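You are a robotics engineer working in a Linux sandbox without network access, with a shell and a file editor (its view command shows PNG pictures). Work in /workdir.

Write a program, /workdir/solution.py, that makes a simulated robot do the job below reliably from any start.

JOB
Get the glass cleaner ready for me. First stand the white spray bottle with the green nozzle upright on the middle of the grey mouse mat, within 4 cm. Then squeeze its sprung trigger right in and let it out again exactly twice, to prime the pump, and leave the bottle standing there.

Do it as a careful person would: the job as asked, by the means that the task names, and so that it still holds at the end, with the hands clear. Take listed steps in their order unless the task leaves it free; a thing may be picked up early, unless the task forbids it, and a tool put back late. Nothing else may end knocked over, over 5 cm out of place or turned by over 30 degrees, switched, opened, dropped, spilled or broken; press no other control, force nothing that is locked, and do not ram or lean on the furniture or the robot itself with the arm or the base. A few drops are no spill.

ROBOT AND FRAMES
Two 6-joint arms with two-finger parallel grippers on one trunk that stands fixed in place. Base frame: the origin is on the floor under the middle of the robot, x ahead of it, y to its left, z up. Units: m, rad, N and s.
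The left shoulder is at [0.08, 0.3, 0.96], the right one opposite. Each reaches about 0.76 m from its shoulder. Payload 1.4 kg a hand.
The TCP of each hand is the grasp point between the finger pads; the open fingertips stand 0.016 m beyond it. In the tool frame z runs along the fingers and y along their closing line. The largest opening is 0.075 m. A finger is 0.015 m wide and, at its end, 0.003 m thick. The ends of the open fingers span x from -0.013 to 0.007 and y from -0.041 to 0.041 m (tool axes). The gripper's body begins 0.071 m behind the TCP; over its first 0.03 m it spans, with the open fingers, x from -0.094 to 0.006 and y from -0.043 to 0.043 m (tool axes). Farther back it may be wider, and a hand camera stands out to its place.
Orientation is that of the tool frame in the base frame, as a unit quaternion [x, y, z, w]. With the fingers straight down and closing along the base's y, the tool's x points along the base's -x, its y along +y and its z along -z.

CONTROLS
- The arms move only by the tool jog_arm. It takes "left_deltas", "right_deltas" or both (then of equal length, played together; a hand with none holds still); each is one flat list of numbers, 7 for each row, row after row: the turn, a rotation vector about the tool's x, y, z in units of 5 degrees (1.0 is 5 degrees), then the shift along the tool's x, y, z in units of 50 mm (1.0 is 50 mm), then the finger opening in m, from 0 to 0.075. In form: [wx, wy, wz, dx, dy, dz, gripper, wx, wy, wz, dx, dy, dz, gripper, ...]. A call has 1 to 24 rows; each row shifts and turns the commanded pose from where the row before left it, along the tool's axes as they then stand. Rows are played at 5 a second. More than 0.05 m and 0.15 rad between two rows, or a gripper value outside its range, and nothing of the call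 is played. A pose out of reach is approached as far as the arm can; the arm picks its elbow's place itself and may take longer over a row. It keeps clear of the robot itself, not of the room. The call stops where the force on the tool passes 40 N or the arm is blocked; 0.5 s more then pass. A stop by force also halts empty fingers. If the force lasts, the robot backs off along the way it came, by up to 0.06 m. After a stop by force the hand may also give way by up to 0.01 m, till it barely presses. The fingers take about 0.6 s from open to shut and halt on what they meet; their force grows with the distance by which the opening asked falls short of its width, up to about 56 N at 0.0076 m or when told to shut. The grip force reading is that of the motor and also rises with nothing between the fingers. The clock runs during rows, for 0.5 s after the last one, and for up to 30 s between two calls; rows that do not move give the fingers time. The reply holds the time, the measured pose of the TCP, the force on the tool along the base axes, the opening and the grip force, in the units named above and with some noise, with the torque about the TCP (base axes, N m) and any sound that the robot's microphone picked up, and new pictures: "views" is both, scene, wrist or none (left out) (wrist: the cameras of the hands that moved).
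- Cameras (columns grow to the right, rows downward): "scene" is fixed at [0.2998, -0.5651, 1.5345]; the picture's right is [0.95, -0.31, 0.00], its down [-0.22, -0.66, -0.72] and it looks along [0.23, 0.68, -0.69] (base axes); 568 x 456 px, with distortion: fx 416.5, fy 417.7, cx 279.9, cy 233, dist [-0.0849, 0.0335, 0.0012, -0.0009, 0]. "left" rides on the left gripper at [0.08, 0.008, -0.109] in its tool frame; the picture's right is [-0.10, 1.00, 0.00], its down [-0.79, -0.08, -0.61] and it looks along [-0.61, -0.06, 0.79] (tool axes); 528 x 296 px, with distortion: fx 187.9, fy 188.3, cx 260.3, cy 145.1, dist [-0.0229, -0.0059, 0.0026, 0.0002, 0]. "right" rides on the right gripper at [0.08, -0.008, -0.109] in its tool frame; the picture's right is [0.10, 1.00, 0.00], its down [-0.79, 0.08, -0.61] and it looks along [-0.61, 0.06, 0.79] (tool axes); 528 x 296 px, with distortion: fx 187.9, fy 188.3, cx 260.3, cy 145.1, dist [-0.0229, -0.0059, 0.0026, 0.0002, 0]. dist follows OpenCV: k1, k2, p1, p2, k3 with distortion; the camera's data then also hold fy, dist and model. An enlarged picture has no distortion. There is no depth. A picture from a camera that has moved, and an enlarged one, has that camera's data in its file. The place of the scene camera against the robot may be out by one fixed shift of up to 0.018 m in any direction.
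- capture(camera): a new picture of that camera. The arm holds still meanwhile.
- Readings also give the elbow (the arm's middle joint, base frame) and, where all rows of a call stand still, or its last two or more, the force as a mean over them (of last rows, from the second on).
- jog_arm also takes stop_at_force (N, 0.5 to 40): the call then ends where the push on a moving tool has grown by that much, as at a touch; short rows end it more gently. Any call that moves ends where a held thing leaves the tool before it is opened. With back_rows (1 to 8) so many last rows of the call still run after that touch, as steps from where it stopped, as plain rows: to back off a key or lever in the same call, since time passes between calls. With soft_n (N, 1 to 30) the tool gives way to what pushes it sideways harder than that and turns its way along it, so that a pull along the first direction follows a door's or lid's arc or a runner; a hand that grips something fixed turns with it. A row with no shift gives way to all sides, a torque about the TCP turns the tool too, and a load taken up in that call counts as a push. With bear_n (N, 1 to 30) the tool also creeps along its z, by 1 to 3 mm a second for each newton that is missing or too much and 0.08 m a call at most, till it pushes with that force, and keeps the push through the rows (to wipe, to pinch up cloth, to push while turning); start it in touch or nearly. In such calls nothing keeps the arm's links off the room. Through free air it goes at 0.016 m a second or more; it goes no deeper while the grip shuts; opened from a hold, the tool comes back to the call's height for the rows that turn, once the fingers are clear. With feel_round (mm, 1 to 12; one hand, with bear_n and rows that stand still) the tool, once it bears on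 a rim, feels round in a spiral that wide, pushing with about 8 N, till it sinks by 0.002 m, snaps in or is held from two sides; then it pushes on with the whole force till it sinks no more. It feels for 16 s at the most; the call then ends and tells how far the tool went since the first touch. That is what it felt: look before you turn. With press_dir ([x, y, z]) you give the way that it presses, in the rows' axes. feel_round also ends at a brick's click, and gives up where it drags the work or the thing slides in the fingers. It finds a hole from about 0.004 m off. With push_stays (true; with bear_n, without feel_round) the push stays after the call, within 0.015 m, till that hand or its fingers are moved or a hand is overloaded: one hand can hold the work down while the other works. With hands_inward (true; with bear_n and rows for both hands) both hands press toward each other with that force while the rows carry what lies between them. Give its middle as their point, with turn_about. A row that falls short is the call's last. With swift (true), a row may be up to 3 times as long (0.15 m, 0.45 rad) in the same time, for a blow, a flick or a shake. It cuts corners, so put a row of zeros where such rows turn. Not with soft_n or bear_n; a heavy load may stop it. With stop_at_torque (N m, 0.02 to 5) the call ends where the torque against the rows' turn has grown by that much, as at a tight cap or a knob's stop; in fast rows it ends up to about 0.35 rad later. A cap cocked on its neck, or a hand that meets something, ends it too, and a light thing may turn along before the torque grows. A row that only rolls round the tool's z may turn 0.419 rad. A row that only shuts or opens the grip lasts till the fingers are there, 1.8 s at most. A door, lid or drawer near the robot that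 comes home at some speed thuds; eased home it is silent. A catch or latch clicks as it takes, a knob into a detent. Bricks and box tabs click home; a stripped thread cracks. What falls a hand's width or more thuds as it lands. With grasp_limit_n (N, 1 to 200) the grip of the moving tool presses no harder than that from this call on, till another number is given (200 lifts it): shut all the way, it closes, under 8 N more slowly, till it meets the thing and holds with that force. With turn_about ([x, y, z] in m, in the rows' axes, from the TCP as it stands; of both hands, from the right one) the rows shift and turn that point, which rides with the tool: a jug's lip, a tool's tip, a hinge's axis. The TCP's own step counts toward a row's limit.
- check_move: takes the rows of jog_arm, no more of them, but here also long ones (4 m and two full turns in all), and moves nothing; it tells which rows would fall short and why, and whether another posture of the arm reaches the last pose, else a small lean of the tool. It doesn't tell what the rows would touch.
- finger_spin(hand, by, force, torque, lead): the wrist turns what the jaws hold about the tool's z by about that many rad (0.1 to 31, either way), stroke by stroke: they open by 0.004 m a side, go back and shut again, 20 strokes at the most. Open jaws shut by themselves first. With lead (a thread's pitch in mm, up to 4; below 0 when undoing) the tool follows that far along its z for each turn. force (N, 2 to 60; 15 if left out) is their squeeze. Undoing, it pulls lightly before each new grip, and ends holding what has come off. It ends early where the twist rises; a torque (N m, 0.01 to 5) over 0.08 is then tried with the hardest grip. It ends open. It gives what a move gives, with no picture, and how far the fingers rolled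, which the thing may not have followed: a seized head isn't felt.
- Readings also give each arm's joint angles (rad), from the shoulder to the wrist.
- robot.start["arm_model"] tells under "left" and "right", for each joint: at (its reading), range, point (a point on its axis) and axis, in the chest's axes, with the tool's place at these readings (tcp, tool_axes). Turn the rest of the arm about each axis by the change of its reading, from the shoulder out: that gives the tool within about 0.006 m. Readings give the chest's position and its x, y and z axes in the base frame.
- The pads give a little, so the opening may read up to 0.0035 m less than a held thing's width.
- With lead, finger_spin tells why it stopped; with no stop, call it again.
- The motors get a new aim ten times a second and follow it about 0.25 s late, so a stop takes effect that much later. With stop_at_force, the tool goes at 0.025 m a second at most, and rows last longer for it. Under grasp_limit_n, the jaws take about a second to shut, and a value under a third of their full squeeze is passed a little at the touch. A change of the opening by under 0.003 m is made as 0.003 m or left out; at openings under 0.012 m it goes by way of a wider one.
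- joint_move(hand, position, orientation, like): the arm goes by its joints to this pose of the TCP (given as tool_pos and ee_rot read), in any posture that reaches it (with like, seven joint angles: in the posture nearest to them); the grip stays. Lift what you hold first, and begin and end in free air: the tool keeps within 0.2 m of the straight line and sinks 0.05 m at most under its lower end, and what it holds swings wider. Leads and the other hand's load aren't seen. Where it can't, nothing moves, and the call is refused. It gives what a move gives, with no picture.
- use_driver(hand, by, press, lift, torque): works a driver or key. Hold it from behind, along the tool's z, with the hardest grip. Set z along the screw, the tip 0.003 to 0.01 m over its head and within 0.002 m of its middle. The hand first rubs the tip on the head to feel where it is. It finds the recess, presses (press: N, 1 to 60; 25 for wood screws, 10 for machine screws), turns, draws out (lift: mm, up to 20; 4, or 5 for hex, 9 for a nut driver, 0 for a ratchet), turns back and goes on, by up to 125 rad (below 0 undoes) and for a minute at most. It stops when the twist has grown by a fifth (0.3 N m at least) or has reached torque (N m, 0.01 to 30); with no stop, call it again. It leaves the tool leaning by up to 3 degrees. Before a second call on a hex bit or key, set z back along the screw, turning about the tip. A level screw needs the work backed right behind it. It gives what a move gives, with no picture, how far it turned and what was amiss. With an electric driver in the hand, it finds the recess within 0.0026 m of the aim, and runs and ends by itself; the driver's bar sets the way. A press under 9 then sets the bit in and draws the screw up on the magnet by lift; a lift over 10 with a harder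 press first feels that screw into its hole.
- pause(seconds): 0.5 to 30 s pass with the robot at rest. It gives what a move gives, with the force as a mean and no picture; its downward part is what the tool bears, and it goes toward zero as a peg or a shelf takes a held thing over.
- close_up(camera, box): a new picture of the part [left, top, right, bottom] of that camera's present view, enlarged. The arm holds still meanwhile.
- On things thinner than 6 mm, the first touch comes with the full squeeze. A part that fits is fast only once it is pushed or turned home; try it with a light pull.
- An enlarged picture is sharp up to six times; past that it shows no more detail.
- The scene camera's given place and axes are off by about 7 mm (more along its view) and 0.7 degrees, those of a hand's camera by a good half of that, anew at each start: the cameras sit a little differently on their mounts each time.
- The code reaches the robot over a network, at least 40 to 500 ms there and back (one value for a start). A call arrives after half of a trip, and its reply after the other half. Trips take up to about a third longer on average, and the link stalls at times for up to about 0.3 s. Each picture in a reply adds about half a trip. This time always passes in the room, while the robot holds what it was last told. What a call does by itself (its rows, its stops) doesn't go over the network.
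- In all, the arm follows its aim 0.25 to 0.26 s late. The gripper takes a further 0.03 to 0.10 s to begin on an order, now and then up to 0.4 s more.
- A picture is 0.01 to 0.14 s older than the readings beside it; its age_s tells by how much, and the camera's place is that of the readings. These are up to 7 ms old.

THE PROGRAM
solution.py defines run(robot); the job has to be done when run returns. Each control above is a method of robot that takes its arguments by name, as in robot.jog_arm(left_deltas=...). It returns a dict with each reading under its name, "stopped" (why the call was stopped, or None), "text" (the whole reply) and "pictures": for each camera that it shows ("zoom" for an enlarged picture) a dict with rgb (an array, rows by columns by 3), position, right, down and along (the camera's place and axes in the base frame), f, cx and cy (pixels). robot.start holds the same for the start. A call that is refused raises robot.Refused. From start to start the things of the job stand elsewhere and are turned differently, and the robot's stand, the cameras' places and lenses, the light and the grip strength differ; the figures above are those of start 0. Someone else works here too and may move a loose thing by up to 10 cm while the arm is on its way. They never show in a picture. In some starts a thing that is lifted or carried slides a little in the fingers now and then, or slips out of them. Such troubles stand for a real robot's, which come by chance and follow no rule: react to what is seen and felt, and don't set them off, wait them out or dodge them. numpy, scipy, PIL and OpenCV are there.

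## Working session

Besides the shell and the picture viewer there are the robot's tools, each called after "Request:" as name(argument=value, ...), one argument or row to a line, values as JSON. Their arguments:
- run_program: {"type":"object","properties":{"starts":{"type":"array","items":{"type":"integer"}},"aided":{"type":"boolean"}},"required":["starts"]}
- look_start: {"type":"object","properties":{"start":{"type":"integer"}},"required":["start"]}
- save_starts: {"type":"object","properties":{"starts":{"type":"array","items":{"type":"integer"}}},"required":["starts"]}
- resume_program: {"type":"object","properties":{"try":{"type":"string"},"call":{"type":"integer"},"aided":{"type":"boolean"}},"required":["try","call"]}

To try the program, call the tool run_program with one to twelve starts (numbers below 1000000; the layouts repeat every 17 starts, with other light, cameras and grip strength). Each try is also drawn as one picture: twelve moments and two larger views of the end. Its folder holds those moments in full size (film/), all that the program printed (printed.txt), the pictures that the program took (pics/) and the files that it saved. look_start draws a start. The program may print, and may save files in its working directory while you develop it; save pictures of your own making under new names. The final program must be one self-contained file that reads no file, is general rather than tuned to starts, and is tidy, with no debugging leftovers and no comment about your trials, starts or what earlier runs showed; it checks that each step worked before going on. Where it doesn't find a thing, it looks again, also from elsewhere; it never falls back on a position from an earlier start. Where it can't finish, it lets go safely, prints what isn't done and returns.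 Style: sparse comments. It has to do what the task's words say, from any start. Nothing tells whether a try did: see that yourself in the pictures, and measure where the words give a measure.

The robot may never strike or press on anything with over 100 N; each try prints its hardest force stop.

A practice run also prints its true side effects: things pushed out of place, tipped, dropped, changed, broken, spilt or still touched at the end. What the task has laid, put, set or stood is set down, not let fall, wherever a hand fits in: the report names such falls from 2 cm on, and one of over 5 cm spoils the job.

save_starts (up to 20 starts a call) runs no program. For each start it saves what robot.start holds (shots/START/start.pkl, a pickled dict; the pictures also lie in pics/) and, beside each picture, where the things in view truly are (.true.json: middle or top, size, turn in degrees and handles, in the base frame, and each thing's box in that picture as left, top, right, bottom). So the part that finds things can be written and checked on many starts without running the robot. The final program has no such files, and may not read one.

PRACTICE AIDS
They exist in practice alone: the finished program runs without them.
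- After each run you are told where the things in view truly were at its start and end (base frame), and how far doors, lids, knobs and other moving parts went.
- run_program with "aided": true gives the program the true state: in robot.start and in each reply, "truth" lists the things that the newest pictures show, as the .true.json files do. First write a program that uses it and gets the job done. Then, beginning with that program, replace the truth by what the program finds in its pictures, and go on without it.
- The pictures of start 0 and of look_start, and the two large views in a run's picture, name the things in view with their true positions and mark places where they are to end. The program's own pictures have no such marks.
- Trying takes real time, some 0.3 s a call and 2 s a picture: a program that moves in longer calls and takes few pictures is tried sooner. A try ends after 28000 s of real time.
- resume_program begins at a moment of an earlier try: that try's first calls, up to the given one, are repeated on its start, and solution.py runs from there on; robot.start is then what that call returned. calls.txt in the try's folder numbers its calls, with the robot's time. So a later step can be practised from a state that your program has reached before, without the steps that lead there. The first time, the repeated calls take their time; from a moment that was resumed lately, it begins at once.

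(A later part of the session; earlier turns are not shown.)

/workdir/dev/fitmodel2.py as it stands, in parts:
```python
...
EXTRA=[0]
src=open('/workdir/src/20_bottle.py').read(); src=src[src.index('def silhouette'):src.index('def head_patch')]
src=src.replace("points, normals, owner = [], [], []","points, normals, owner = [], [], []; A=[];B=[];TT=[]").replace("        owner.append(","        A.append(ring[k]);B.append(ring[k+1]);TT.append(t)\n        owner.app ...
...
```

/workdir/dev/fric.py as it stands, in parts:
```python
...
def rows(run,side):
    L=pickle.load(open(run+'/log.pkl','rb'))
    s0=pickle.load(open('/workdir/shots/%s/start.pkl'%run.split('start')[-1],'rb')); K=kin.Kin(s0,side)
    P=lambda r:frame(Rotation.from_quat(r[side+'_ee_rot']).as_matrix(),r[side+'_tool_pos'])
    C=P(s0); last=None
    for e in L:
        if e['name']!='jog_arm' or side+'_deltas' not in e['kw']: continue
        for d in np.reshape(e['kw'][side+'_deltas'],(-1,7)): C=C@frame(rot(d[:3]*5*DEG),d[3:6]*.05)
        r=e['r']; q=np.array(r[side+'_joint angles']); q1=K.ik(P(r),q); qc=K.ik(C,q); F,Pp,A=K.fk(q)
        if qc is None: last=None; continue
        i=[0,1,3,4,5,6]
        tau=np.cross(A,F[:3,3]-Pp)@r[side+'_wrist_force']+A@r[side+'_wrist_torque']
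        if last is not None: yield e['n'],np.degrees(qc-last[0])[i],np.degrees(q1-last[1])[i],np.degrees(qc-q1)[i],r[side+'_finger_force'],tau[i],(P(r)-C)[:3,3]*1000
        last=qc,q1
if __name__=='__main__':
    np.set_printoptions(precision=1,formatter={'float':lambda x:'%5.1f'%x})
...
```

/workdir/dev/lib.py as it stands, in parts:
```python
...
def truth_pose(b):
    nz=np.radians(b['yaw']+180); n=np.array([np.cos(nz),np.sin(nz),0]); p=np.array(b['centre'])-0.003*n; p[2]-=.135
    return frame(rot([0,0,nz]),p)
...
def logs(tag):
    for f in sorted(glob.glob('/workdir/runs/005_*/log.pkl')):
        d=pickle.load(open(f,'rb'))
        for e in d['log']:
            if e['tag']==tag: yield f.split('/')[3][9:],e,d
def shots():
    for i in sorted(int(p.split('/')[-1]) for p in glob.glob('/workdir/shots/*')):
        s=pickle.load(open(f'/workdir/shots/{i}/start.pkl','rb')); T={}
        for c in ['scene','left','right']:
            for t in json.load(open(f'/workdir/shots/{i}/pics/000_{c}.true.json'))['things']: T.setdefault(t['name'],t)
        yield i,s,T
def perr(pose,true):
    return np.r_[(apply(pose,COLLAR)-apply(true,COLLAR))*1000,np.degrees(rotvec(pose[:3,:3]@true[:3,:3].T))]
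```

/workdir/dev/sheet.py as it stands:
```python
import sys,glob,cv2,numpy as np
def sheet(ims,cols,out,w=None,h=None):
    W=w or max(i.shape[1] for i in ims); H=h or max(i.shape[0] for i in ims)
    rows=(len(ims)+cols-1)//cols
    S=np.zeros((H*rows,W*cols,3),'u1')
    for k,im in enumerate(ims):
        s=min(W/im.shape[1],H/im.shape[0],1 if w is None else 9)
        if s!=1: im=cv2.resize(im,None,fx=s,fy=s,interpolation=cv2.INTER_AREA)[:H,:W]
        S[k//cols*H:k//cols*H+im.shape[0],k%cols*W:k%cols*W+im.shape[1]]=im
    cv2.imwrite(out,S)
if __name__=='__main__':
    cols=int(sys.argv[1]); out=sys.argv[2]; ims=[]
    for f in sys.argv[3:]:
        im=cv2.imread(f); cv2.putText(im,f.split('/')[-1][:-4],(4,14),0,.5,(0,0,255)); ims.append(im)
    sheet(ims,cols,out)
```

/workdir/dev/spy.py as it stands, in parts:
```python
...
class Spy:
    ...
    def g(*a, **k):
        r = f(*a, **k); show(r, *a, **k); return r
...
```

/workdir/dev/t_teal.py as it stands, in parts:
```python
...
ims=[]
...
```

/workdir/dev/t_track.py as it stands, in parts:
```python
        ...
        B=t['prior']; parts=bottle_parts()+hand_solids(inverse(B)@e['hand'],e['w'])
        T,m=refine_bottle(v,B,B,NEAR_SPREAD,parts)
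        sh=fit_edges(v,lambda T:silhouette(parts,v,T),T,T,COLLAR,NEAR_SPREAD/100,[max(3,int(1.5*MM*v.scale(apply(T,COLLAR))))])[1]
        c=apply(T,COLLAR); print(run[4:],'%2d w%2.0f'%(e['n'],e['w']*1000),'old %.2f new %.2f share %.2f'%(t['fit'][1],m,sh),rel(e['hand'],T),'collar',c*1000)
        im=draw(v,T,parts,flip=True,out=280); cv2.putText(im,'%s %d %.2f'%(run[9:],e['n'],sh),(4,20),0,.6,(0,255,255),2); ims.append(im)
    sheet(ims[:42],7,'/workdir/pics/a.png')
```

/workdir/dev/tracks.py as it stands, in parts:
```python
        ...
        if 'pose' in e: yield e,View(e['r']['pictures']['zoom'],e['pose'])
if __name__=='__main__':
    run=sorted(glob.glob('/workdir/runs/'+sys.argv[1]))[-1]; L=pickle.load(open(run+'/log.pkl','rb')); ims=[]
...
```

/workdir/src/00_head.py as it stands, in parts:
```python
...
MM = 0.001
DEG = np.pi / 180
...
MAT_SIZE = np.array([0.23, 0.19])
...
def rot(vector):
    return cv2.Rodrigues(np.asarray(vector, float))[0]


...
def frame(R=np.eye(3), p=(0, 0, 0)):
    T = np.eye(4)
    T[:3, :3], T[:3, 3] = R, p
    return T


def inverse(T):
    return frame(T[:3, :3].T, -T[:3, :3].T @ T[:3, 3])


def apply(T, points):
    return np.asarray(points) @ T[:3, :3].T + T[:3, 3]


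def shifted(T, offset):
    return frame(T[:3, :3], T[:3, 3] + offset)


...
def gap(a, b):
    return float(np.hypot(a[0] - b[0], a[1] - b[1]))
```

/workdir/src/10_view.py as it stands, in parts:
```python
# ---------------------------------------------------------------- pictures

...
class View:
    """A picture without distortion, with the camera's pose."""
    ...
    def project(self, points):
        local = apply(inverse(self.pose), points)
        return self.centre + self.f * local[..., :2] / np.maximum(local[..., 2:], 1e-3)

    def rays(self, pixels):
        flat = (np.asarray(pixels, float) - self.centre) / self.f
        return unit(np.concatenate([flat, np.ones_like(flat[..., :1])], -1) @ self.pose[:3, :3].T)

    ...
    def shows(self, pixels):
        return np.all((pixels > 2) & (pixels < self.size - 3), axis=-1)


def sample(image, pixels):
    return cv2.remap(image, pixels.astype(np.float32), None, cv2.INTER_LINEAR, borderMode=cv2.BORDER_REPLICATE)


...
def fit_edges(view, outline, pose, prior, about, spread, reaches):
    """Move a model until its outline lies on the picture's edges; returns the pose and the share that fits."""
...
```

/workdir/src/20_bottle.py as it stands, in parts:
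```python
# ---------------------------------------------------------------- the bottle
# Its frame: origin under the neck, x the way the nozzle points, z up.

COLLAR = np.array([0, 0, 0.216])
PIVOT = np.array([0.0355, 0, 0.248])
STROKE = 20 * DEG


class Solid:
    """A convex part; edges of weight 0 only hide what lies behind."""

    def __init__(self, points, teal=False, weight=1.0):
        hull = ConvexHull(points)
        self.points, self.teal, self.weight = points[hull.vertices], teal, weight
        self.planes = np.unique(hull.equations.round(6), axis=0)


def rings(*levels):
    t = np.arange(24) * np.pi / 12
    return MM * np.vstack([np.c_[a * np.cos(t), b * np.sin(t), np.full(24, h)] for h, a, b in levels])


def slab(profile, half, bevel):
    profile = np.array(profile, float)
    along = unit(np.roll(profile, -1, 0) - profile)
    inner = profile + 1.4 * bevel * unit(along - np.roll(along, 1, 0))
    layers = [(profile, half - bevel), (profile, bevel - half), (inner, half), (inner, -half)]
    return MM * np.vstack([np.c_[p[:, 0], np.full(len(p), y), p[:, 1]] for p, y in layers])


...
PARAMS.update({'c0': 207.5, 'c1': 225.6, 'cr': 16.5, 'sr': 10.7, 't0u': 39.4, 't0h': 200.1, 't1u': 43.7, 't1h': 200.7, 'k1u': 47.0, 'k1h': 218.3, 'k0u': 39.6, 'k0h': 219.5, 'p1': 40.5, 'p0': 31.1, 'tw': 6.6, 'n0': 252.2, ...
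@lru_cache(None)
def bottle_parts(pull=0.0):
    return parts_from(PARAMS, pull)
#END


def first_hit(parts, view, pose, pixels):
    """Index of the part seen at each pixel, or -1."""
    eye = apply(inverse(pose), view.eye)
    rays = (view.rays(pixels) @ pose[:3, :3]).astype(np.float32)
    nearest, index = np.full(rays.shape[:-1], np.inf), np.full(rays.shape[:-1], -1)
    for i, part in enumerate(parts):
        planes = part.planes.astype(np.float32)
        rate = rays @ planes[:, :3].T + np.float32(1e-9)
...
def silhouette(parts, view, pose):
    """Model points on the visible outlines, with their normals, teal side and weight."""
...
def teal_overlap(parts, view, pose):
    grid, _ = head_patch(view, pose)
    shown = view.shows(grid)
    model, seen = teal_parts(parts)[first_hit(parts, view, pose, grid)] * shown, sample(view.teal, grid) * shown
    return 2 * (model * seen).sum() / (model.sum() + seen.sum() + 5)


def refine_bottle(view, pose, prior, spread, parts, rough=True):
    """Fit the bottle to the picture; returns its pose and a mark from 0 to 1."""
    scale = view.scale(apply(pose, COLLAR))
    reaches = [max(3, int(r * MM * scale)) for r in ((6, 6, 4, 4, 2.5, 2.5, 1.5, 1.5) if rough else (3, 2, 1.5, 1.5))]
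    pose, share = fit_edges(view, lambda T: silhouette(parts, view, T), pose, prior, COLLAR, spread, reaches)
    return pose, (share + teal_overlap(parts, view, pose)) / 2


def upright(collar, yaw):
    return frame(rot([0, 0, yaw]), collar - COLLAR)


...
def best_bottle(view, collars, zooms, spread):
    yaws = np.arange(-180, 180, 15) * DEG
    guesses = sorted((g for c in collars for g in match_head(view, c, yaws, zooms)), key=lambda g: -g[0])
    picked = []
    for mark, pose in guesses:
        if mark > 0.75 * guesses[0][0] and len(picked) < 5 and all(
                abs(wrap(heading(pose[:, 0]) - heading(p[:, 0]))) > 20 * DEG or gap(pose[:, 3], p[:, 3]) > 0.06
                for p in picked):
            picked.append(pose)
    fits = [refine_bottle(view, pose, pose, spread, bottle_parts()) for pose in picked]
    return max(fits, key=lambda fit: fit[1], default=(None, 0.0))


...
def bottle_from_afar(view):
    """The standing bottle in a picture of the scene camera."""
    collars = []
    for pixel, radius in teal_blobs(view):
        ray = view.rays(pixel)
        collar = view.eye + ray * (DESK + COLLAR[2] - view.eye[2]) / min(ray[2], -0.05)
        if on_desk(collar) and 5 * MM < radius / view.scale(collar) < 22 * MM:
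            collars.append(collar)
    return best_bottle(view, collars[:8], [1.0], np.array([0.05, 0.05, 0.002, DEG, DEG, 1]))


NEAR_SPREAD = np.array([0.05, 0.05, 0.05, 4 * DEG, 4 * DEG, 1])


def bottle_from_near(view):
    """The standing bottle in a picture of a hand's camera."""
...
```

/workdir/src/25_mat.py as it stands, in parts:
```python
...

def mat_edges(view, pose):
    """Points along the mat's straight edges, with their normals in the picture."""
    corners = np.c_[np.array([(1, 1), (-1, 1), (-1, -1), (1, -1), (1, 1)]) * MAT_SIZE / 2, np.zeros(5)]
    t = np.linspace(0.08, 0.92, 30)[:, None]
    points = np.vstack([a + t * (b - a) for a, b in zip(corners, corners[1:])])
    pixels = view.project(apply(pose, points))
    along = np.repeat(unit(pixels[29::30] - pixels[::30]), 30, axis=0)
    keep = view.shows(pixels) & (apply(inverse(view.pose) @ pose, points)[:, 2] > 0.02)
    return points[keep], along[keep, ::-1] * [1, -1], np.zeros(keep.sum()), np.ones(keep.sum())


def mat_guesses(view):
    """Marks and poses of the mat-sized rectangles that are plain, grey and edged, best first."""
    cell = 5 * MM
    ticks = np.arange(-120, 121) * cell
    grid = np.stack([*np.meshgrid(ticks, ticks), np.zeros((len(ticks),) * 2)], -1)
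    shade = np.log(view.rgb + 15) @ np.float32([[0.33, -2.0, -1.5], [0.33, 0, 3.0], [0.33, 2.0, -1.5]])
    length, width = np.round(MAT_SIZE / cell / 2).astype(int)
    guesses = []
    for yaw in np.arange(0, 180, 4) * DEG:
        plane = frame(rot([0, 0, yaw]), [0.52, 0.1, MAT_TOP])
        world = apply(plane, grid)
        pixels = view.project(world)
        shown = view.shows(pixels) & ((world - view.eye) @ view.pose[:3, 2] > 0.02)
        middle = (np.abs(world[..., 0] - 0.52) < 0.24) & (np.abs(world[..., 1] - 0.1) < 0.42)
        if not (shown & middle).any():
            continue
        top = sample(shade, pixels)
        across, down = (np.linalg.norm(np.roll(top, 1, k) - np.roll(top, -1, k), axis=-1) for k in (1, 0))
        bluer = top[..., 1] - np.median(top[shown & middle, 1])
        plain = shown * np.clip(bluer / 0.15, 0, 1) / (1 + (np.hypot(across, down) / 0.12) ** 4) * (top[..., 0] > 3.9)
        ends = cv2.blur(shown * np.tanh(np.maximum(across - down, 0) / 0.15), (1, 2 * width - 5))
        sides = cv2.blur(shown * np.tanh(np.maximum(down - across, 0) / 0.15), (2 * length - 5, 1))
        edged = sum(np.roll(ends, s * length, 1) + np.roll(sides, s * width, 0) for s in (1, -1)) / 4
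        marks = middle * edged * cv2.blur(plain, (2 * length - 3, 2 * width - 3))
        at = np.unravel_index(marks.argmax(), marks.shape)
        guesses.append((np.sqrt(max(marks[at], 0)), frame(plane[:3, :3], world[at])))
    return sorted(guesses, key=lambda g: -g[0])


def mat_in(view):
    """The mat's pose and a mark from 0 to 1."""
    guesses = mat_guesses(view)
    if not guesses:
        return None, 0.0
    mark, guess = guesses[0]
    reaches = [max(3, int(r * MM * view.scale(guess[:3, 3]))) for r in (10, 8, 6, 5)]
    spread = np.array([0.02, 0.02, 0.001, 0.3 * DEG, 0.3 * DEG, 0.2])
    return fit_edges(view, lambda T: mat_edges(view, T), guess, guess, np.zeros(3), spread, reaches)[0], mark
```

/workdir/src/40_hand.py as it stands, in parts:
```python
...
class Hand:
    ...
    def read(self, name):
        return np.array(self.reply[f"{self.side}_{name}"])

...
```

View /workdir/pics/a.png

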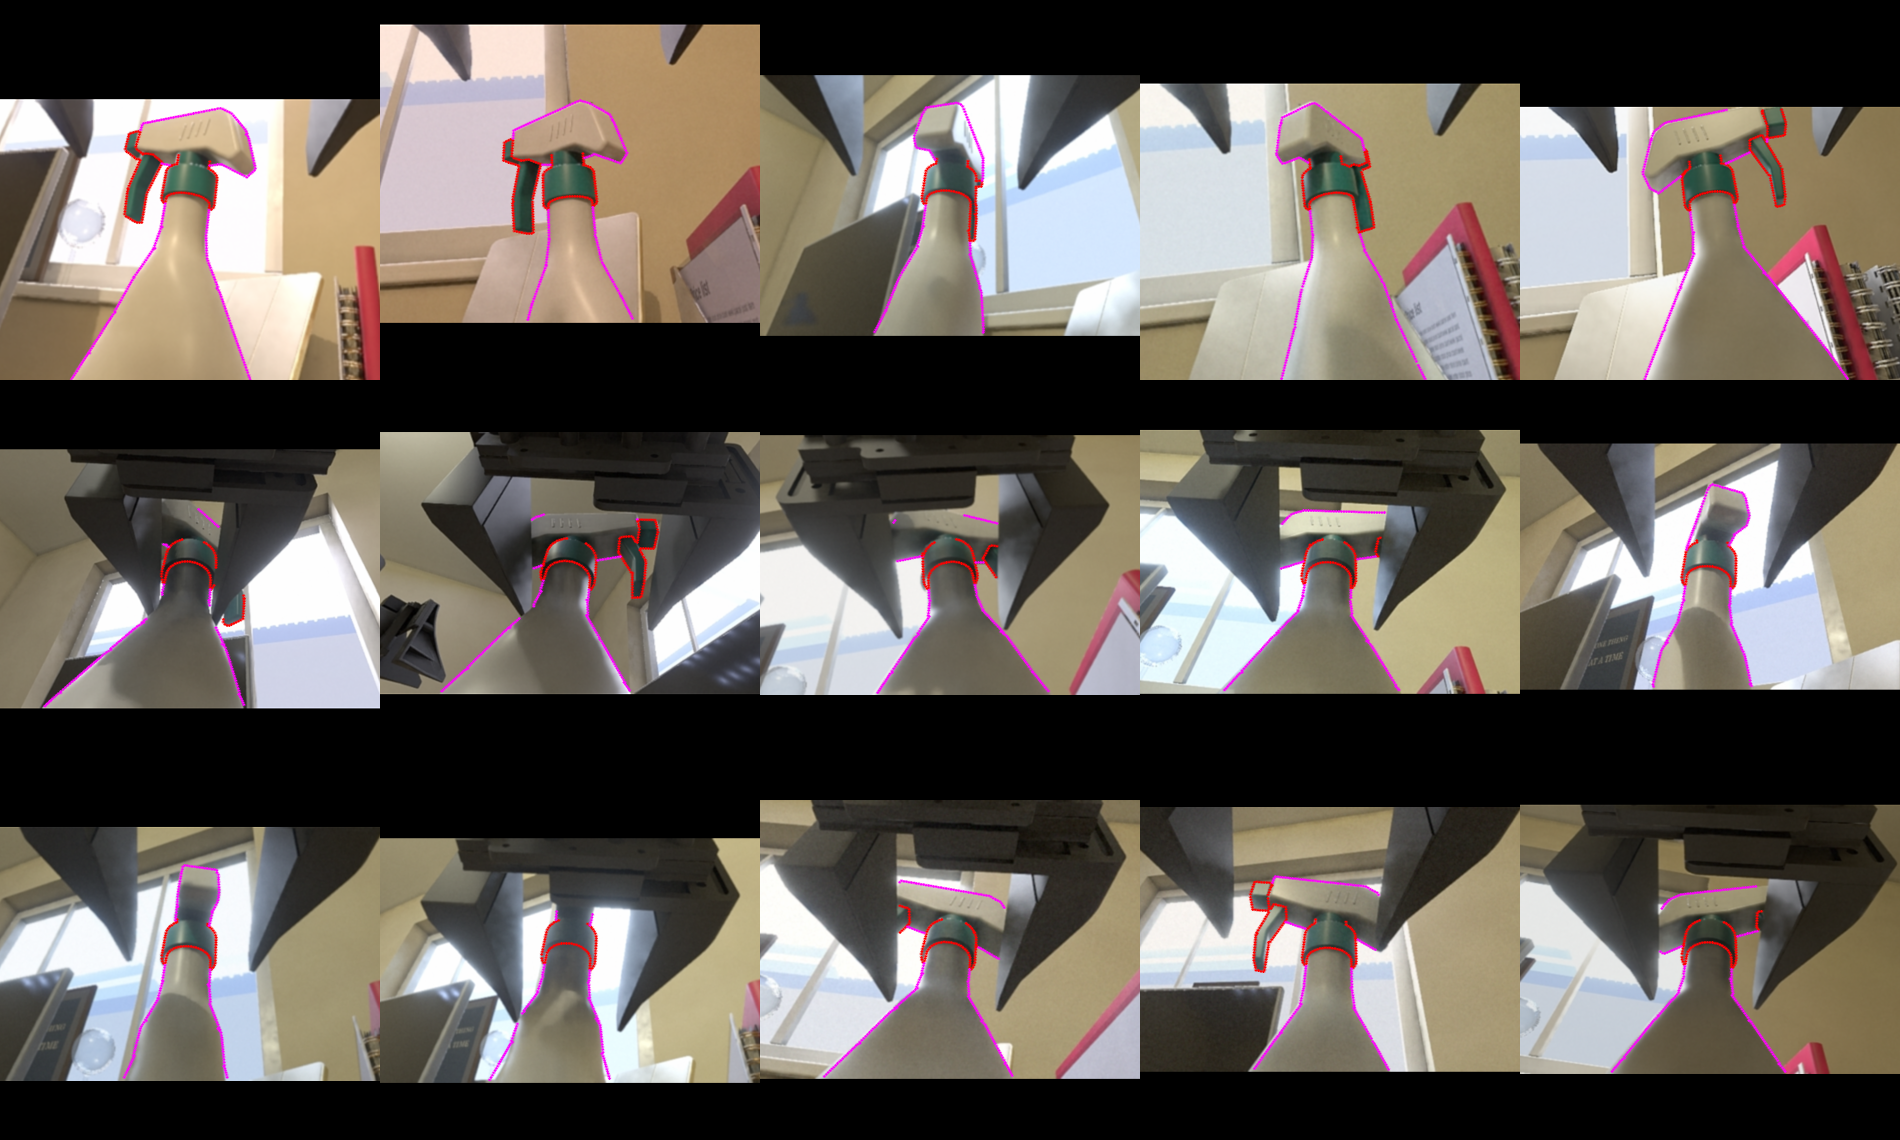

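```bash
cd /workdir && python3 - <<'E'
p='src/20_bottle.py'; s=open(p).read()
a=s.index('def rings'); b=s.index('def slab')
s=s[:a]+'''def rings(*levels):
    """Rounded sections, each given as height, half length, half width and squareness."""
    t = np.arange(24) * np.pi / 12
    c, s = np.cos(t), np.sin(t)
    return MM * np.vstack([np.c_[np.c_[a * c, b * s] / (abs(c) ** n + abs(s) ** n)[:, None] ** (1 / n), np.full(24, h)]
                           for h, a, b, n in levels])


'''+s[b:]
a=s.index('#PARTS'); b=s.index('#END')+4
s=s[:a]+'''@lru_cache(None)
def bottle_parts(pull=0.0):
    """The bottle's solids, with the trigger pulled in by an angle."""
    swung = frame(p=PIVOT) @ frame(rot([0, pull, 0])) @ frame(p=-PIVOT)
    return [
        Solid(rings((207.4, 16.5, 16.5, 2), (225.7, 16.5, 16.5, 2)), teal=True),
        Solid(rings((225.7, 10.5, 10.5, 2), (241, 10.5, 10.5, 2)), teal=True, weight=0.5),
        Solid(slab(NOZZLE, 7.9, 0.6), teal=True),
        *(Solid(apply(swung, slab(profile, 6.8, 0.6)), teal=True) for profile in TRIGGER),
        *(Solid(slab(profile, 11.6, 1), weight=0.6) for profile in HEAD),
        *(Solid(rings(*pair), weight=0.5) for pair in zip(FLASK[:-2], FLASK[1:])),
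        Solid(rings(*FLASK[-2:]), weight=0),
    ]'''+s[b:]
s=s.replace('''STROKE = 20 * DEG
''','''STROKE = 20 * DEG
NOZZLE = [(45, 251.5), (57.8, 251.5), (57.8, 266.2), (45, 266.2)]
TRIGGER = [[(39.2, 199.6), (44.3, 200.3), (46.9, 219), (40.2, 220.7)],
           [(40.2, 220.7), (46.9, 219), (40.2, 246), (31.4, 244)]]
HEAD = [[(-14.8, 237.2), (12, 238.3), (44.5, 248.7), (43.3, 269.7), (-23.1, 266.2), (-31.1, 260.3), (-33.4, 254.3)],
        [(-14.8, 237.2), (-33.4, 254.3), (-39.7, 229.5), (-34.1, 224.9)]]
FLASK = [(207.4, 13.6, 13.6, 2), (188, 13.6, 13.6, 2), (175, 14.8, 14.7, 2.5), (158, 24.1, 20.5, 2.4),
         (140, 33.8, 21.3, 2.5), (120, 44.3, 26.1, 2.4), (100, 52.8, 29.1, 3), (0, 52.8, 29.1, 3)]
''')
s=s.replace("# Its frame: origin under the neck, x the way the nozzle points, z up.","# Its frame: origin under the neck, x the way the nozzle points, z up. Profiles are in mm.")
a=s.index('def refine_bottle'); b=s.index('def upright')
s=s[:a]+'''def refine_bottle(view, pose, prior, spread, parts):
    """Fit the bottle to the picture; returns its pose and the share of its outline that fits."""
    scale = view.scale(apply(pose, COLLAR))
    reaches = [max(3, int(r * MM * scale)) for r in (6, 6, 4, 4, 2.5, 2.5, 1.5, 1.5)]
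    return fit_edges(view, lambda T: silhouette(parts, view, T), pose, prior, COLLAR, spread, reaches)


def slid_onto_edges(view, pose, parts, span):
    """The pose, shifted across and along the line of sight by up to span to where its outline meets most edges."""
    collar = apply(pose, COLLAR)
    points, normals, _, weight = silhouette(parts, view, pose)
    if len(points) < 12:
        return pose
    middle, scale = view.project(collar), view.scale(collar)
    light = cv2.GaussianBlur(np.log(view.rgb.mean(-1) + 15), (0, 0), 0.8 * MM * scale)
    ticks = np.arange(-span, span + MM, 1.5 * MM) * scale
    shifts = np.stack(np.meshgrid(ticks, ticks), -1).reshape(-1, 1, 2)
    guesses = []
    for nearer in np.linspace(-span, span, 5):
        zoom = 1 + nearer / np.linalg.norm(collar - view.eye)
        pixels = middle + zoom * (view.project(apply(pose, points)) - middle) + shifts
        outside, inside = (sample(light, pixels + s * MM * scale * normals) for s in (1, -1))
        marks = np.tanh(5 * np.abs(outside - inside)) @ weight
        place = view.eye + view.rays(middle + shifts[marks.argmax(), 0]) * np.linalg.norm(collar - view.eye) / zoom
        guesses.append((marks.max(), shifted(pose, place - collar)))
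    return max(guesses, key=lambda g: g[0])[1]


def track_bottle(view, prior, parts):
    """The bottle within some 2 cm of where it is expected, and the share of its outline that fits."""
    starts = prior, slid_onto_edges(view, prior, parts, 0.02)
    return max((refine_bottle(view, start, prior, TRACK_SPREAD, parts) for start in starts), key=lambda fit: fit[1])


'''+s[b:]
s=s.replace('''    fits = [refine_bottle(view, pose, pose, spread, bottle_parts()) for pose in picked]
    return max(''','''    fits = [refine_bottle(view, pose, pose, spread, bottle_parts()) for pose in picked]
    fits = [(pose, (share + teal_overlap(bottle_parts(), view, pose)) / 2) for pose, share in fits]
    return max(''')
s=s.replace('''

NEAR_SPREAD = np.array([0.05, 0.05, 0.05, 4 * DEG, 4 * DEG, 1])
''','')
s=s.replace("np.array([0.05, 0.05, 0.002, DEG, DEG, 1]))","FAR_SPREAD)")
s=s.replace('''

class Solid''','''FAR_SPREAD = np.array([0.05, 0.05, 0.002, DEG, DEG, 1])
NEAR_SPREAD = np.array([0.05, 0.05, 0.05, 4 * DEG, 4 * DEG, 1])
TRACK_SPREAD = np.array([0.005, 0.005, 0.005, 2 * DEG, 2 * DEG, 4 * DEG])


class Solid''')
open(p,'w').write(s)
p='dev/t_track.py'; s=open(p).read()
s=s.replace("T,m=refine_bottle(v,B,B,NEAR_SPREAD,parts)","t0=time.time(); T,sh=track_bottle(v,B,parts); m=time.time()-t0").replace("        sh=fit_edges","        #sh=fit_edges").replace("new %.2f","t %.2f")
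s=s.replace("sheet(ims[:42],7","if len(sys.argv)>2: sheet(ims[int(sys.argv[2]):][:28],7")
open(p,'w').write(s)
E
cd dev; python3 t_track.py '017*'; cat t_near.py t_teal.py | head -40
```

```text
start0 10 w56 old 0.85 t 0.43 share 0.87 [ 106.7   -5.9  189.6   69.5   -3.6   -0.0] collar [ 728.0   62.0 1038.8]
start0 12 w56 old 0.67 t 0.40 share 0.74 [  52.3   -0.4  187.2   70.0   -1.9    0.7] collar [ 727.0   61.2 1037.8]
start0 14 w56 old 0.58 t 0.40 share 0.69 [   4.1   -1.5  180.9   70.5   -4.9   -1.3] collar [ 725.7   60.7 1037.3]
start0 16 w56 old 0.54 t 0.40 share 0.70 [   7.0   -1.0  174.9   69.0   -3.5   -0.3] collar [ 731.3   59.9 1045.3]
start0 18 w56 old 0.53 t 0.40 share 0.69 [   6.1   -0.3  175.8   69.3   -3.3   -0.2] collar [ 730.2   60.2 1045.0]
start0 20 w56 old 0.48 t 0.40 share 0.69 [   5.6    1.5  179.2   69.7   -3.6   -0.1] collar [ 729.7   58.2 1044.9]
start11 10 w56 old 0.72 t 0.35 share 0.75 [ 107.7    1.6  182.9   89.6   -6.5   -0.1] collar [ 739.9  -45.4 1008.5]
start11 12 w56 old 0.67 t 0.35 share 0.70 [  50.6   -2.1  181.6   90.3   -5.3   -0.3] collar [ 738.7  -42.3 1011.5]
start11 14 w56 old 0.67 t 0.34 share 0.72 [  49.5   -5.5  183.4   89.1   -5.3   -0.1] collar [ 737.8  -40.2 1012.0]
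start11 16 w56 old 0.69 t 0.34 share 0.70 [  53.0    1.1  183.3   88.5   -3.7    0.7] collar [ 737.7  -40.6 1012.3]
start11 18 w56 old 0.54 t 0.35 share 0.78 [  12.9    4.5  182.9   88.9   -4.2    0.9] collar [ 738.0  -42.4 1012.0]
start11 20 w56 old 0.44 t 0.35 share 0.79 [   5.6    0.4  184.7   89.4   -4.5    0.8] collar [ 738.4  -42.0 1012.5]
start11 22 w30 old 0.38 t 0.34 share 0.77 [   5.6    0.2  184.4   90.1   -4.5    0.7] collar [ 739.4  -41.7 1012.9]
start11 25 w30 old 0.23 t 0.34 share 0.68 [   5.1   -0.1  183.9   89.6   -7.2    0.2] collar [ 595.6  169.6 1020.9]
start11 28 w30 old 0.22 t 0.34 share 0.64 [   5.7   -0.4  183.8   90.2   -7.8   -0.2] collar [ 598.1  166.6 1019.2]
start11 31 w56 old 0.13 t 0.36 share 0.71 [  -7.3    2.3  184.5   90.7   -4.6   -0.1] collar [ 586.3  157.8 1018.1]
start14  9 w56 old 0.71 t 0.31 share 0.74 [ 100.2    2.8  191.4  -14.2   -4.0   -0.9] collar [ 747.9  -28.5 1036.9]
start14 11 w56 old 0.54 t 0.31 share 0.78 [  53.1    2.3  184.5  -14.0   -3.6    0.7] collar [ 745.2  -31.3 1032.8]
start14 13 w56 old 0.52 t 0.32 share 0.76 [  47.4    0.1  186.9  -14.7   -3.8    0.6] collar [ 747.1  -31.6 1033.4]
start14 15 w56 old 0.20 t 0.34 share 0.65 [   2.5   -0.3  191.1  -15.5   -4.5   -0.3] collar [ 745.1  -32.6 1033.5]
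start14 17 w56 old 0.24 t 0.33 share 0.67 [   5.0    0.7  176.1  -14.9   -2.3    0.7] collar [ 745.1  -32.7 1034.6]
start14 19 w56 old 0.19 t 0.33 share 0.63 [   3.0    1.2  183.7  -13.8   -2.9    0.4] collar [ 745.9  -32.5 1034.9]
start14 21 w56 old 0.16 t 0.33 share 0.67 [   3.8    2.9  184.4  -14.6   -1.9    1.4] collar [ 746.5  -34.8 1036.6]
start3  9 w56 old 0.63 t 0.31 share 0.76 [  98.3    1.7  188.3   -4.4   -4.8   -1.0] collar [ 705.9 -111.3 1018.4]
start3 11 w56 old 0.44 t 0.32 share 0.73 [  50.7   -2.6  182.8   -5.2   -5.2    0.2] collar [ 701.4 -111.1 1018.7]
start3 13 w56 old 0.44 t 0.32 share 0.74 [  51.5   -0.6  168.9   -5.2   -2.1    0.8] collar [ 701.3 -111.2 1021.8]
start3 15 w56 old 0.48 t 0.29 share 0.78 [  51.2    0.7  186.7   -5.4   -3.4    0.2] collar [ 701.1 -111.7 1022.0]
start3 17 w56 old 0.19 t 0.25 share 0.69 [   7.2   -2.7  207.4   -6.3   -5.8   -0.1] collar [ 698.6 -111.2 1020.6]
start3 19 w56 old 0.17 t 0.24 share 0.65 [   8.0   -1.9  185.2   -5.4   -3.5   -0.5] collar [ 697.7 -111.6 1020.3]
start3 21 w56 old 0.17 t 0.23 share 0.64 [   8.5    7.1  179.6   -3.0   -0.5   -0.1] collar [ 699.9 -114.3 1022.9]
start3 23 w56 old 0.15 t 0.23 share 0.56 [   3.7   -3.3  174.0   -4.1    1.2   -0.6] collar [ 695.8 -113.4 1021.5]
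start6  9 w56 old 0.69 t 0.40 share 0.76 [ 106.3    6.5  183.0  -94.0   -5.7    0.8] collar [ 760.0 -187.5 1013.5]
start6 11 w56 old 0.63 t 0.39 share 0.74 [  52.5    0.5  184.1  -95.1   -4.6    0.1] collar [ 758.3 -188.5 1017.0]
start6 13 w56 old 0.49 t 0.40 share 0.75 [   5.9    0.8  183.3  -95.4   -4.6   -0.0] collar [ 757.0 -188.5 1017.5]
start6 15 w56 old 0.51 t 0.39 share 0.74 [   8.1   -0.1  171.6  -95.1   -2.9   -0.4] collar [ 756.0 -188.8 1017.3]
start6 17 w56 old 0.52 t 0.39 share 0.76 [  10.7   -0.9  167.6  -95.1   -2.4   -0.7] collar [ 755.8 -188.4 1017.0]
start6 19 w56 old 0.53 t 0.40 share 0.74 [  11.8   -1.2  180.3  -94.4   -3.7   -0.4] collar [ 756.2 -188.1 1018.0]
start6 21 w31 old 0.43 t 0.39 share 0.72 [  13.5    0.1  178.7  -94.9   -3.5   -0.4] collar [ 758.1 -188.3 1020.2]
start6 24 w31 old 0.40 t 0.39 share 0.74 [  12.9    0.1  178.9  -95.9   -4.7   -0.2] collar [ 452.4  -42.9 1023.2]
start6 27 w31 old 0.38 t 0.39 share 0.73 [  13.1   -0.0  178.8  -96.3   -3.9   -0.1] collar [ 448.0  -50.4 1021.6]
start6 30 w56 old 0.35 t 0.40 share 0.76 [  12.5    1.0  179.2  -95.5   -3.8   -0.4] collar [ 447.5  -51.6 1021.6]
start6 39 w75 old 0.69 t 0.41 share 0.78 [ 106.7   15.6  192.1  -90.2   -5.5   -0.5] collar [ 447.4  -51.0 1021.1]
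start6 41 w75 old 0.45 t 0.41 share 0.70 [  47.9   15.1  197.2  -90.3   -5.8    0.0] collar [ 446.8  -50.8 1020.8]
start6 43 w75 old 0.25 t 0.44 share 0.67 [   2.4   16.2  196.9  -89.7   -5.7   -0.2] collar [ 446.5  -51.2 1020.6]
start6 48 w74 old 0.26 t 0.44 share 0.70 [  -0.1   13.2  193.5  -92.3   -4.7   -0.0] collar [ 445.2  -50.1 1021.4]
start6 53 w75 old 0.27 t 0.42 share 0.71 [  -2.0   11.5  191.2  -93.0   -3.9   -0.2] collar [ 443.8  -49.4 1021.7]
start9  9 w56 old 0.79 t 0.38 share 0.78 [ 108.6    4.2  188.3  100.4   -4.9   -1.1] collar [ 658.5 -138.3 1022.4]
start9 11 w56 old 0.78 t 0.33 share 0.80 [  53.7    2.7  183.4   98.9   -4.1    0.4] collar [ 658.4 -139.5 1023.7]
start9 13 w56 old 0.53 t 0.32 share 0.79 [   6.7    1.4  185.1   98.1   -4.3    1.2] collar [ 657.2 -140.6 1022.6]
start9 15 w30 old 0.47 t 0.26 share 0.81 [   6.5    0.2  185.4   98.0   -4.4    1.7] collar [ 657.2 -140.4 1022.5]
start9 18 w29 old 0.34 t 0.27 share 0.76 [   7.0    0.2  186.5   97.8   -8.3    0.4] collar [ 554.5  140.3 1033.0]
start9 21 w29 old 0.35 t 0.27 share 0.76 [   7.0    0.1  186.5   97.7   -8.7    0.5] collar [ 556.5  140.8 1031.3]
start9 24 w56 old 0.17 t 0.31 share 0.63 [  -4.8    4.6  185.8   94.6   -4.9    1.0] collar [ 545.9  131.8 1033.2]
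start9 33 w75 old 0.74 t 0.27 share 0.83 [  99.8  -13.2  199.7   90.3   -8.1    0.6] collar [ 540.4  134.8 1029.7]
start9 35 w75 old 0.60 t 0.31 share 0.76 [  49.3   -8.3  196.3   90.2   -5.5    0.1] collar [ 542.9  132.3 1030.2]
start9 37 w75 old 0.57 t 0.28 share 0.77 [  46.5  -14.7  193.0   90.7   -5.0   -0.0] collar [ 543.0  132.8 1029.8]
start9 39 w75 old 0.41 t 0.29 share 0.66 [   2.0  -12.7  196.7   90.6   -5.6    0.3] collar [ 543.9  131.6 1030.1]
start9 44 w74 old 0.40 t 0.29 share 0.67 [   0.8  -14.4  195.3   90.1   -5.3    0.8] collar [ 543.9  131.9 1030.6]
start9 49 w74 old 0.41 t 0.28 share 0.67 [  -0.2  -14.3  194.0   90.5   -5.0    0.9] collar [ 543.2  131.0 1030.7]
from lib import *
ims=[];fits=[];marks=[];E=[];cre=[]
for n,e,d in logs('near'):
    v=View(e['pic']); t=time.process_time(); pose,mark=bottle_from_near(v); true=truth_pose(d['truth']['spray bottle'])
    er=perr(pose,true) if pose is not None else np.full(6,np.nan); E.append(er); marks.append(mark)
    if not (mark>.7 and abs(er[5])<9): print(n,e['side'],'%.2f'%mark,er.round(1),'%.1fs'%(time.process_time()-t))
    ims.append(draw(v,pose,flip=True,out=280)); fits.append((e['pic'],pose,true,'near'))
    cre.append(np.abs((inverse(e['T'])@v.pose)[:3,3])*1000)
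E=np.array(E); print('mean',np.nanmean(E,0),'std',np.nanstd(E,0),'marks',np.percentile(marks,[0,10,50,90]),'mount',np.mean(cre,0),np.std(cre,0))
sheet(ims[::3],6,'../pics/a.png')
for n,e,d in logs('scenez'):
    v=View(e['pic']); pose,mark=bottle_from_afar(v); true=truth_pose(d['truth']['spray bottle'])
    print(n,'%.2f'%mark,perr(pose,true).round(1)); fits.append((e['pic'],pose,true,'far'))
pickle.dump(fits,open('fits.pkl','wb'))
from lib import *
ims=[]
L=list(logs('near'))[1::4]+list(logs('scenez'))[::3]
for n,e,d in L:
    v=View(e['pic']); r,g,b=cv2.split(np.log(v.rgb+10))
    o=[v.rgb[...,::-1].astype('u1')]
    for k in (.25,.4):
        x=g-(1-k)*r-k*b; x-=np.median(x)
        o.append(cv2.applyColorMap(np.clip((x+.1)/.5*255,0,255).astype('u1'),cv2.COLORMAP_TURBO))
    ims.append(cv2.resize(np.hstack(o),(840,157),interpolation=cv2.INTER_AREA))
sheet(ims,2,'../pics/a.png',840,157)
```

```bash
cd /workdir/dev && cat > t_scene.py <<'E'
from lib import *
def scenes(pat):
    for run in sorted(glob.glob('/workdir/runs/'+pat)):
        for e in pickle.load(open(run+'/log.pkl','rb')):
            if e['name']=='capture': yield run.split('/')[-1],e,View(e['r']['pictures']['scene'])
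def dmat(im,v,T,col):
    if T is None: return
    c=np.c_[np.array([(1,1),(-1,1),(-1,-1),(1,-1)])*MAT_SIZE/2,np.zeros(4)]
    for p in v.project(apply(T,c)): cv2.circle(im,tuple(int(x) for x in p),2,col,-1)
if __name__=='__main__':
    ims=[]
    for run,e,v in scenes('01[57]_start[169]'):
        T,m=mat_in(v); im=v.rgb.astype('u1')[...,::-1].copy(); dmat(im,v,T,(0,0,255)); cv2.putText(im,'%s %d %.2f'%(run[9:],e['n'],m),(4,20),0,.6,(0,255,255),2); ims.append(im)
    sheet(ims,4,'../pics/a.png',480,385)
E
python3 t_scene.py
```

```text
(no output)
```

View /workdir/pics/a.png

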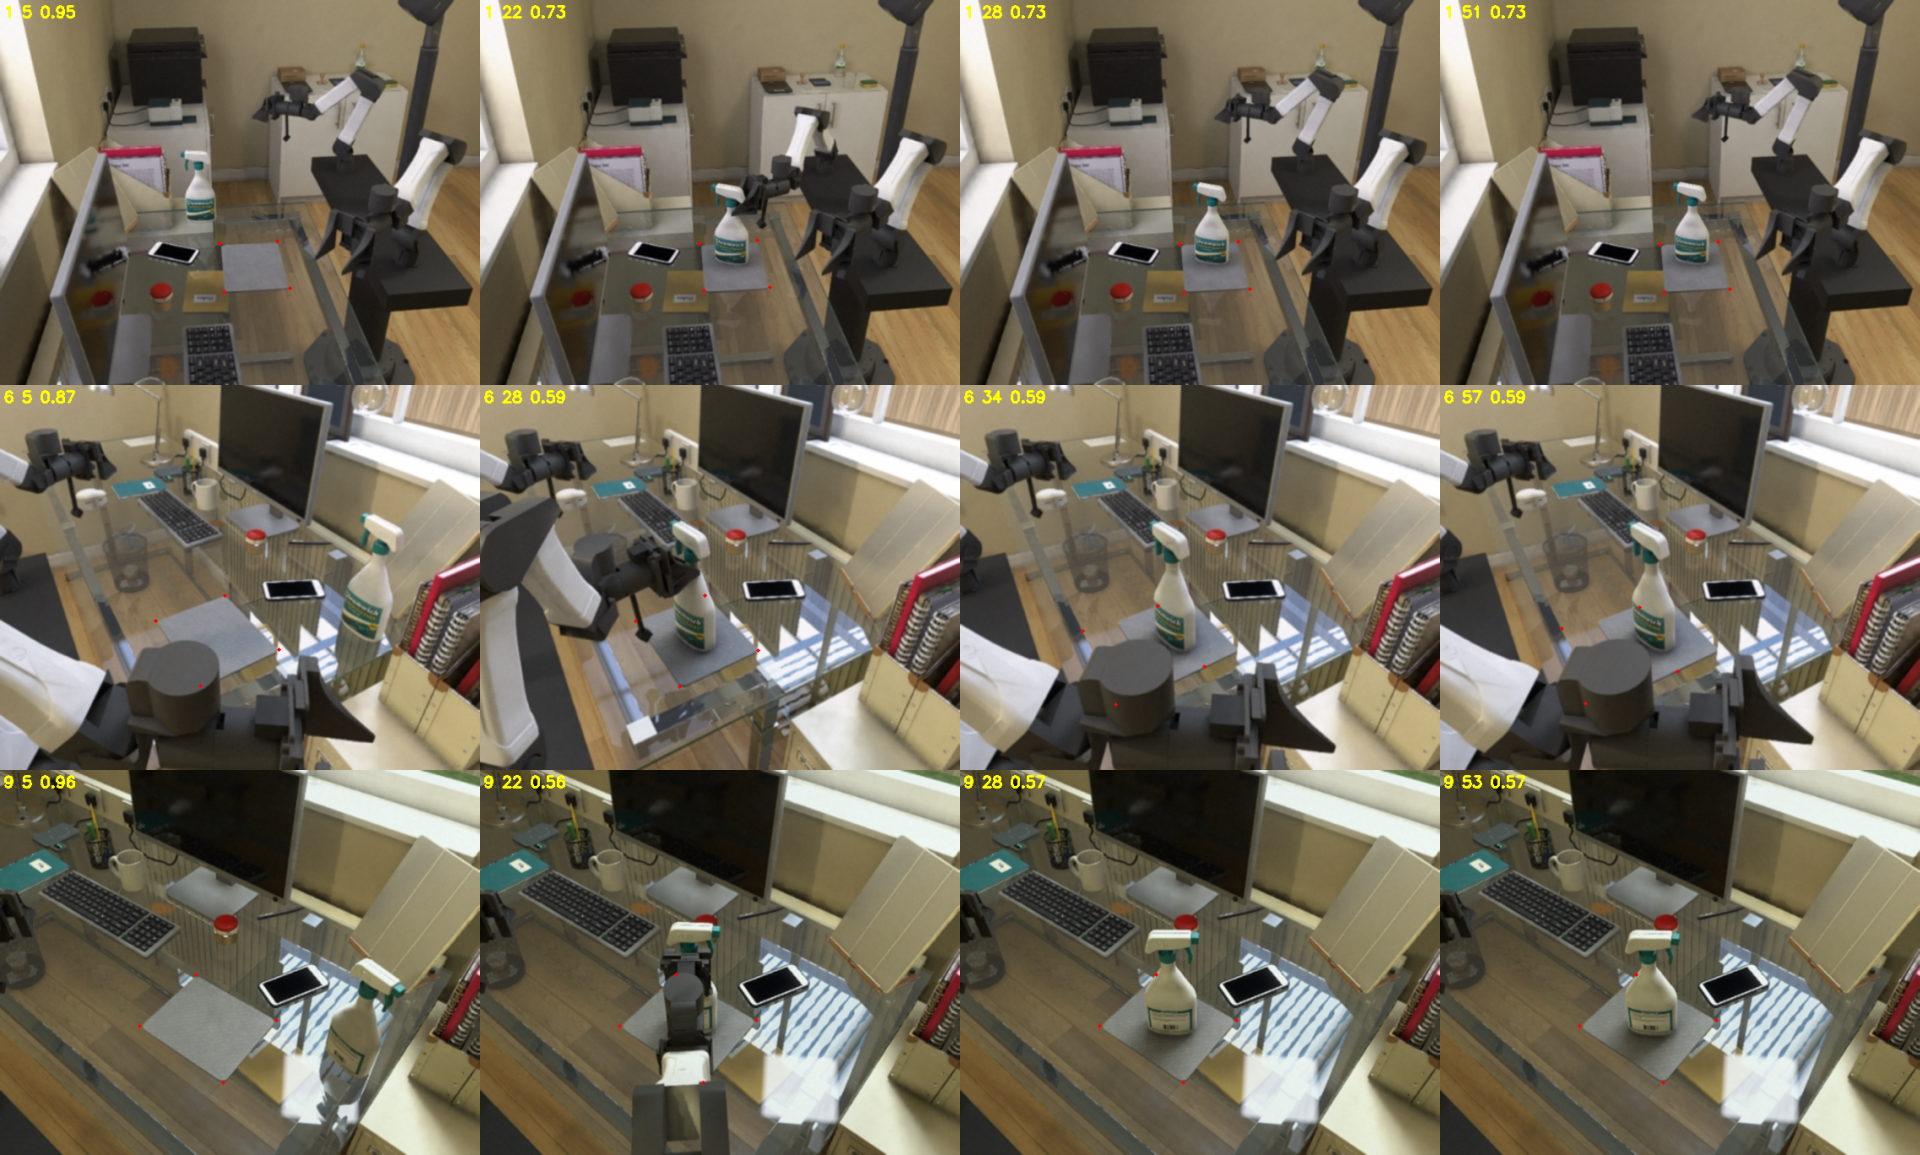

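```bash
cd /workdir && python3 - <<'E'
p='src/25_mat.py'; s=open(p).read()
s=s.replace('''def mat_edges(view, pose):''','''def bottle_mask(view, bottle):
    """The pixels that the bottle hides."""
    mask = np.zeros(view.size[::-1], np.float32)
    for part in bottle_parts() if bottle is not None else []:
        cv2.fillConvexPoly(mask, cv2.convexHull(view.project(apply(bottle, part.points)).astype(np.int32)), 1)
    return cv2.dilate(mask, np.ones((7, 7)))


def mat_edges(view, pose, hidden):''')
s=s.replace('''    keep = view.shows(pixels) & (apply(inverse(view.pose) @ pose, points)[:, 2] > 0.02)
''','''    keep = view.shows(pixels) & (apply(inverse(view.pose) @ pose, points)[:, 2] > 0.02)
    keep &= sample(hidden, pixels[None])[0] < 0.5
''')
s=s.replace("def mat_guesses(view):","def mat_guesses(view, hidden, last):")
s=s.replace('''        ends = cv2.blur(shown * np.tanh(np.maximum(across - down, 0) / 0.15), (1, 2 * width - 5))
        sides = cv2.blur(shown * np.tanh(np.maximum(down - across, 0) / 0.15), (2 * length - 5, 1))
''','''        ends, sides = (shown * np.tanh(np.maximum(s * (across - down), 0) / 0.15) for s in (1, -1))
        behind = sample(hidden, pixels) > 0.5
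        plain[behind], ends[behind], sides[behind] = 0.7, 0.5, 0.5
        ends, sides = cv2.blur(ends, (1, 2 * width - 5)), cv2.blur(sides, (2 * length - 5, 1))
''')
s=s.replace('''        at = np.unravel_index''','''        if last is not None:
            marks *= 1 + 0.4 * (np.linalg.norm(world - last[:3, 3], axis=-1) < 0.012)
        at = np.unravel_index''')
s=s.replace('''def mat_in(view):
    """The mat's pose and a mark from 0 to 1."""
    guesses = mat_guesses(view)
''','''def mat_in(view, bottle=None, last=None):
    """The mat's pose and a mark from 0 to about 1; the place where it was last seen needs less proof."""
    hidden = bottle_mask(view, bottle)
    guesses = mat_guesses(view, hidden, last)
''')
s=s.replace("mat_edges(view, T), guess","mat_edges(view, T, hidden), guess")
open(p,'w').write(s)
E
cd dev && python3 - <<'E'
from t_scene import *
last=None;prev=None
for run,e,v in scenes('01[57]_start[169]*'):
    if run!=prev: last=None; prev=run
    b,bm=bottle_from_afar(v); T,m=mat_in(v,b); T2,m2=mat_in(v,b,last)
    if last is None: last=T
    print(run,e['n'],'bottle %.2f'%bm,b[:2,3],'mat %.2f'%m,T[:2,3],'%.2f'%m2,T2[:2,3])
R=[];D=[]
for i,s,T in shots():
    v=View(s['pictures']['scene']); b,bm=bottle_from_afar(v); M,m=mat_in(v,b); tb=truth_pose(T['spray bottle']); tm=[t for k,t in T.items() if 'mat' in k][0]
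    c=np.array(tm.get('centre',tm.get('top'))); R.append([bm,gap(b[:,3],tb[:,3]),abs(perr(b,tb)[5]),m,gap(M[:,3],c)]); D.append(gap(c,tb[:,3]))
R=np.array(R); print(R.min(0),R.max(0),np.max(D))
E
```

```text
015_start1 5 bottle 0.84 [ 0.658 -0.04 ] mat 0.95 [0.505 0.225] 0.95 [0.505 0.225]
015_start1 22 bottle 0.88 [0.509 0.205] mat 0.84 [0.505 0.224] 1.00 [0.505 0.224]
015_start1 28 bottle 0.91 [0.507 0.196] mat 0.84 [0.505 0.224] 1.00 [0.505 0.224]
015_start1 51 bottle 0.90 [0.507 0.198] mat 0.85 [0.505 0.224] 1.00 [0.505 0.224]
017_start11 5 bottle 0.86 [ 0.732 -0.059] mat 0.97 [0.586 0.153] 0.97 [0.586 0.153]
017_start11 29 bottle 0.77 [0.593 0.153] mat 0.58 [0.586 0.154] 0.69 [0.586 0.154]
017_start14 5 bottle 0.88 [ 0.748 -0.033] mat 0.98 [0.515 0.234] 0.98 [0.515 0.234]
017_start6 5 bottle 0.87 [ 0.759 -0.19 ] mat 0.87 [ 0.451 -0.044] 0.87 [ 0.451 -0.044]
017_start6 28 bottle 0.84 [ 0.45  -0.051] mat 0.78 [ 0.449 -0.044] 0.93 [ 0.449 -0.044]
017_start6 34 bottle 0.88 [ 0.449 -0.051] mat 0.72 [ 0.452 -0.044] 0.86 [ 0.452 -0.044]
017_start6 57 bottle 0.88 [ 0.447 -0.051] mat 0.72 [ 0.452 -0.044] 0.85 [ 0.452 -0.044]
017_start9 5 bottle 0.86 [ 0.66  -0.146] mat 0.96 [0.553 0.134] 0.96 [0.553 0.134]
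017_start9 22 bottle 0.84 [0.571 0.135] mat 0.66 [0.553 0.134] 0.78 [0.553 0.134]
017_start9 28 bottle 0.91 [0.556 0.126] mat 0.78 [0.553 0.134] 0.92 [0.553 0.134]
017_start9 53 bottle 0.91 [0.555 0.124] mat 0.78 [0.553 0.134] 0.92 [0.553 0.134]
[0.718 0.002 0.012 0.734 0.004] [0.92  0.053 3.733 0.995 0.045] 0.37721435775624806
```

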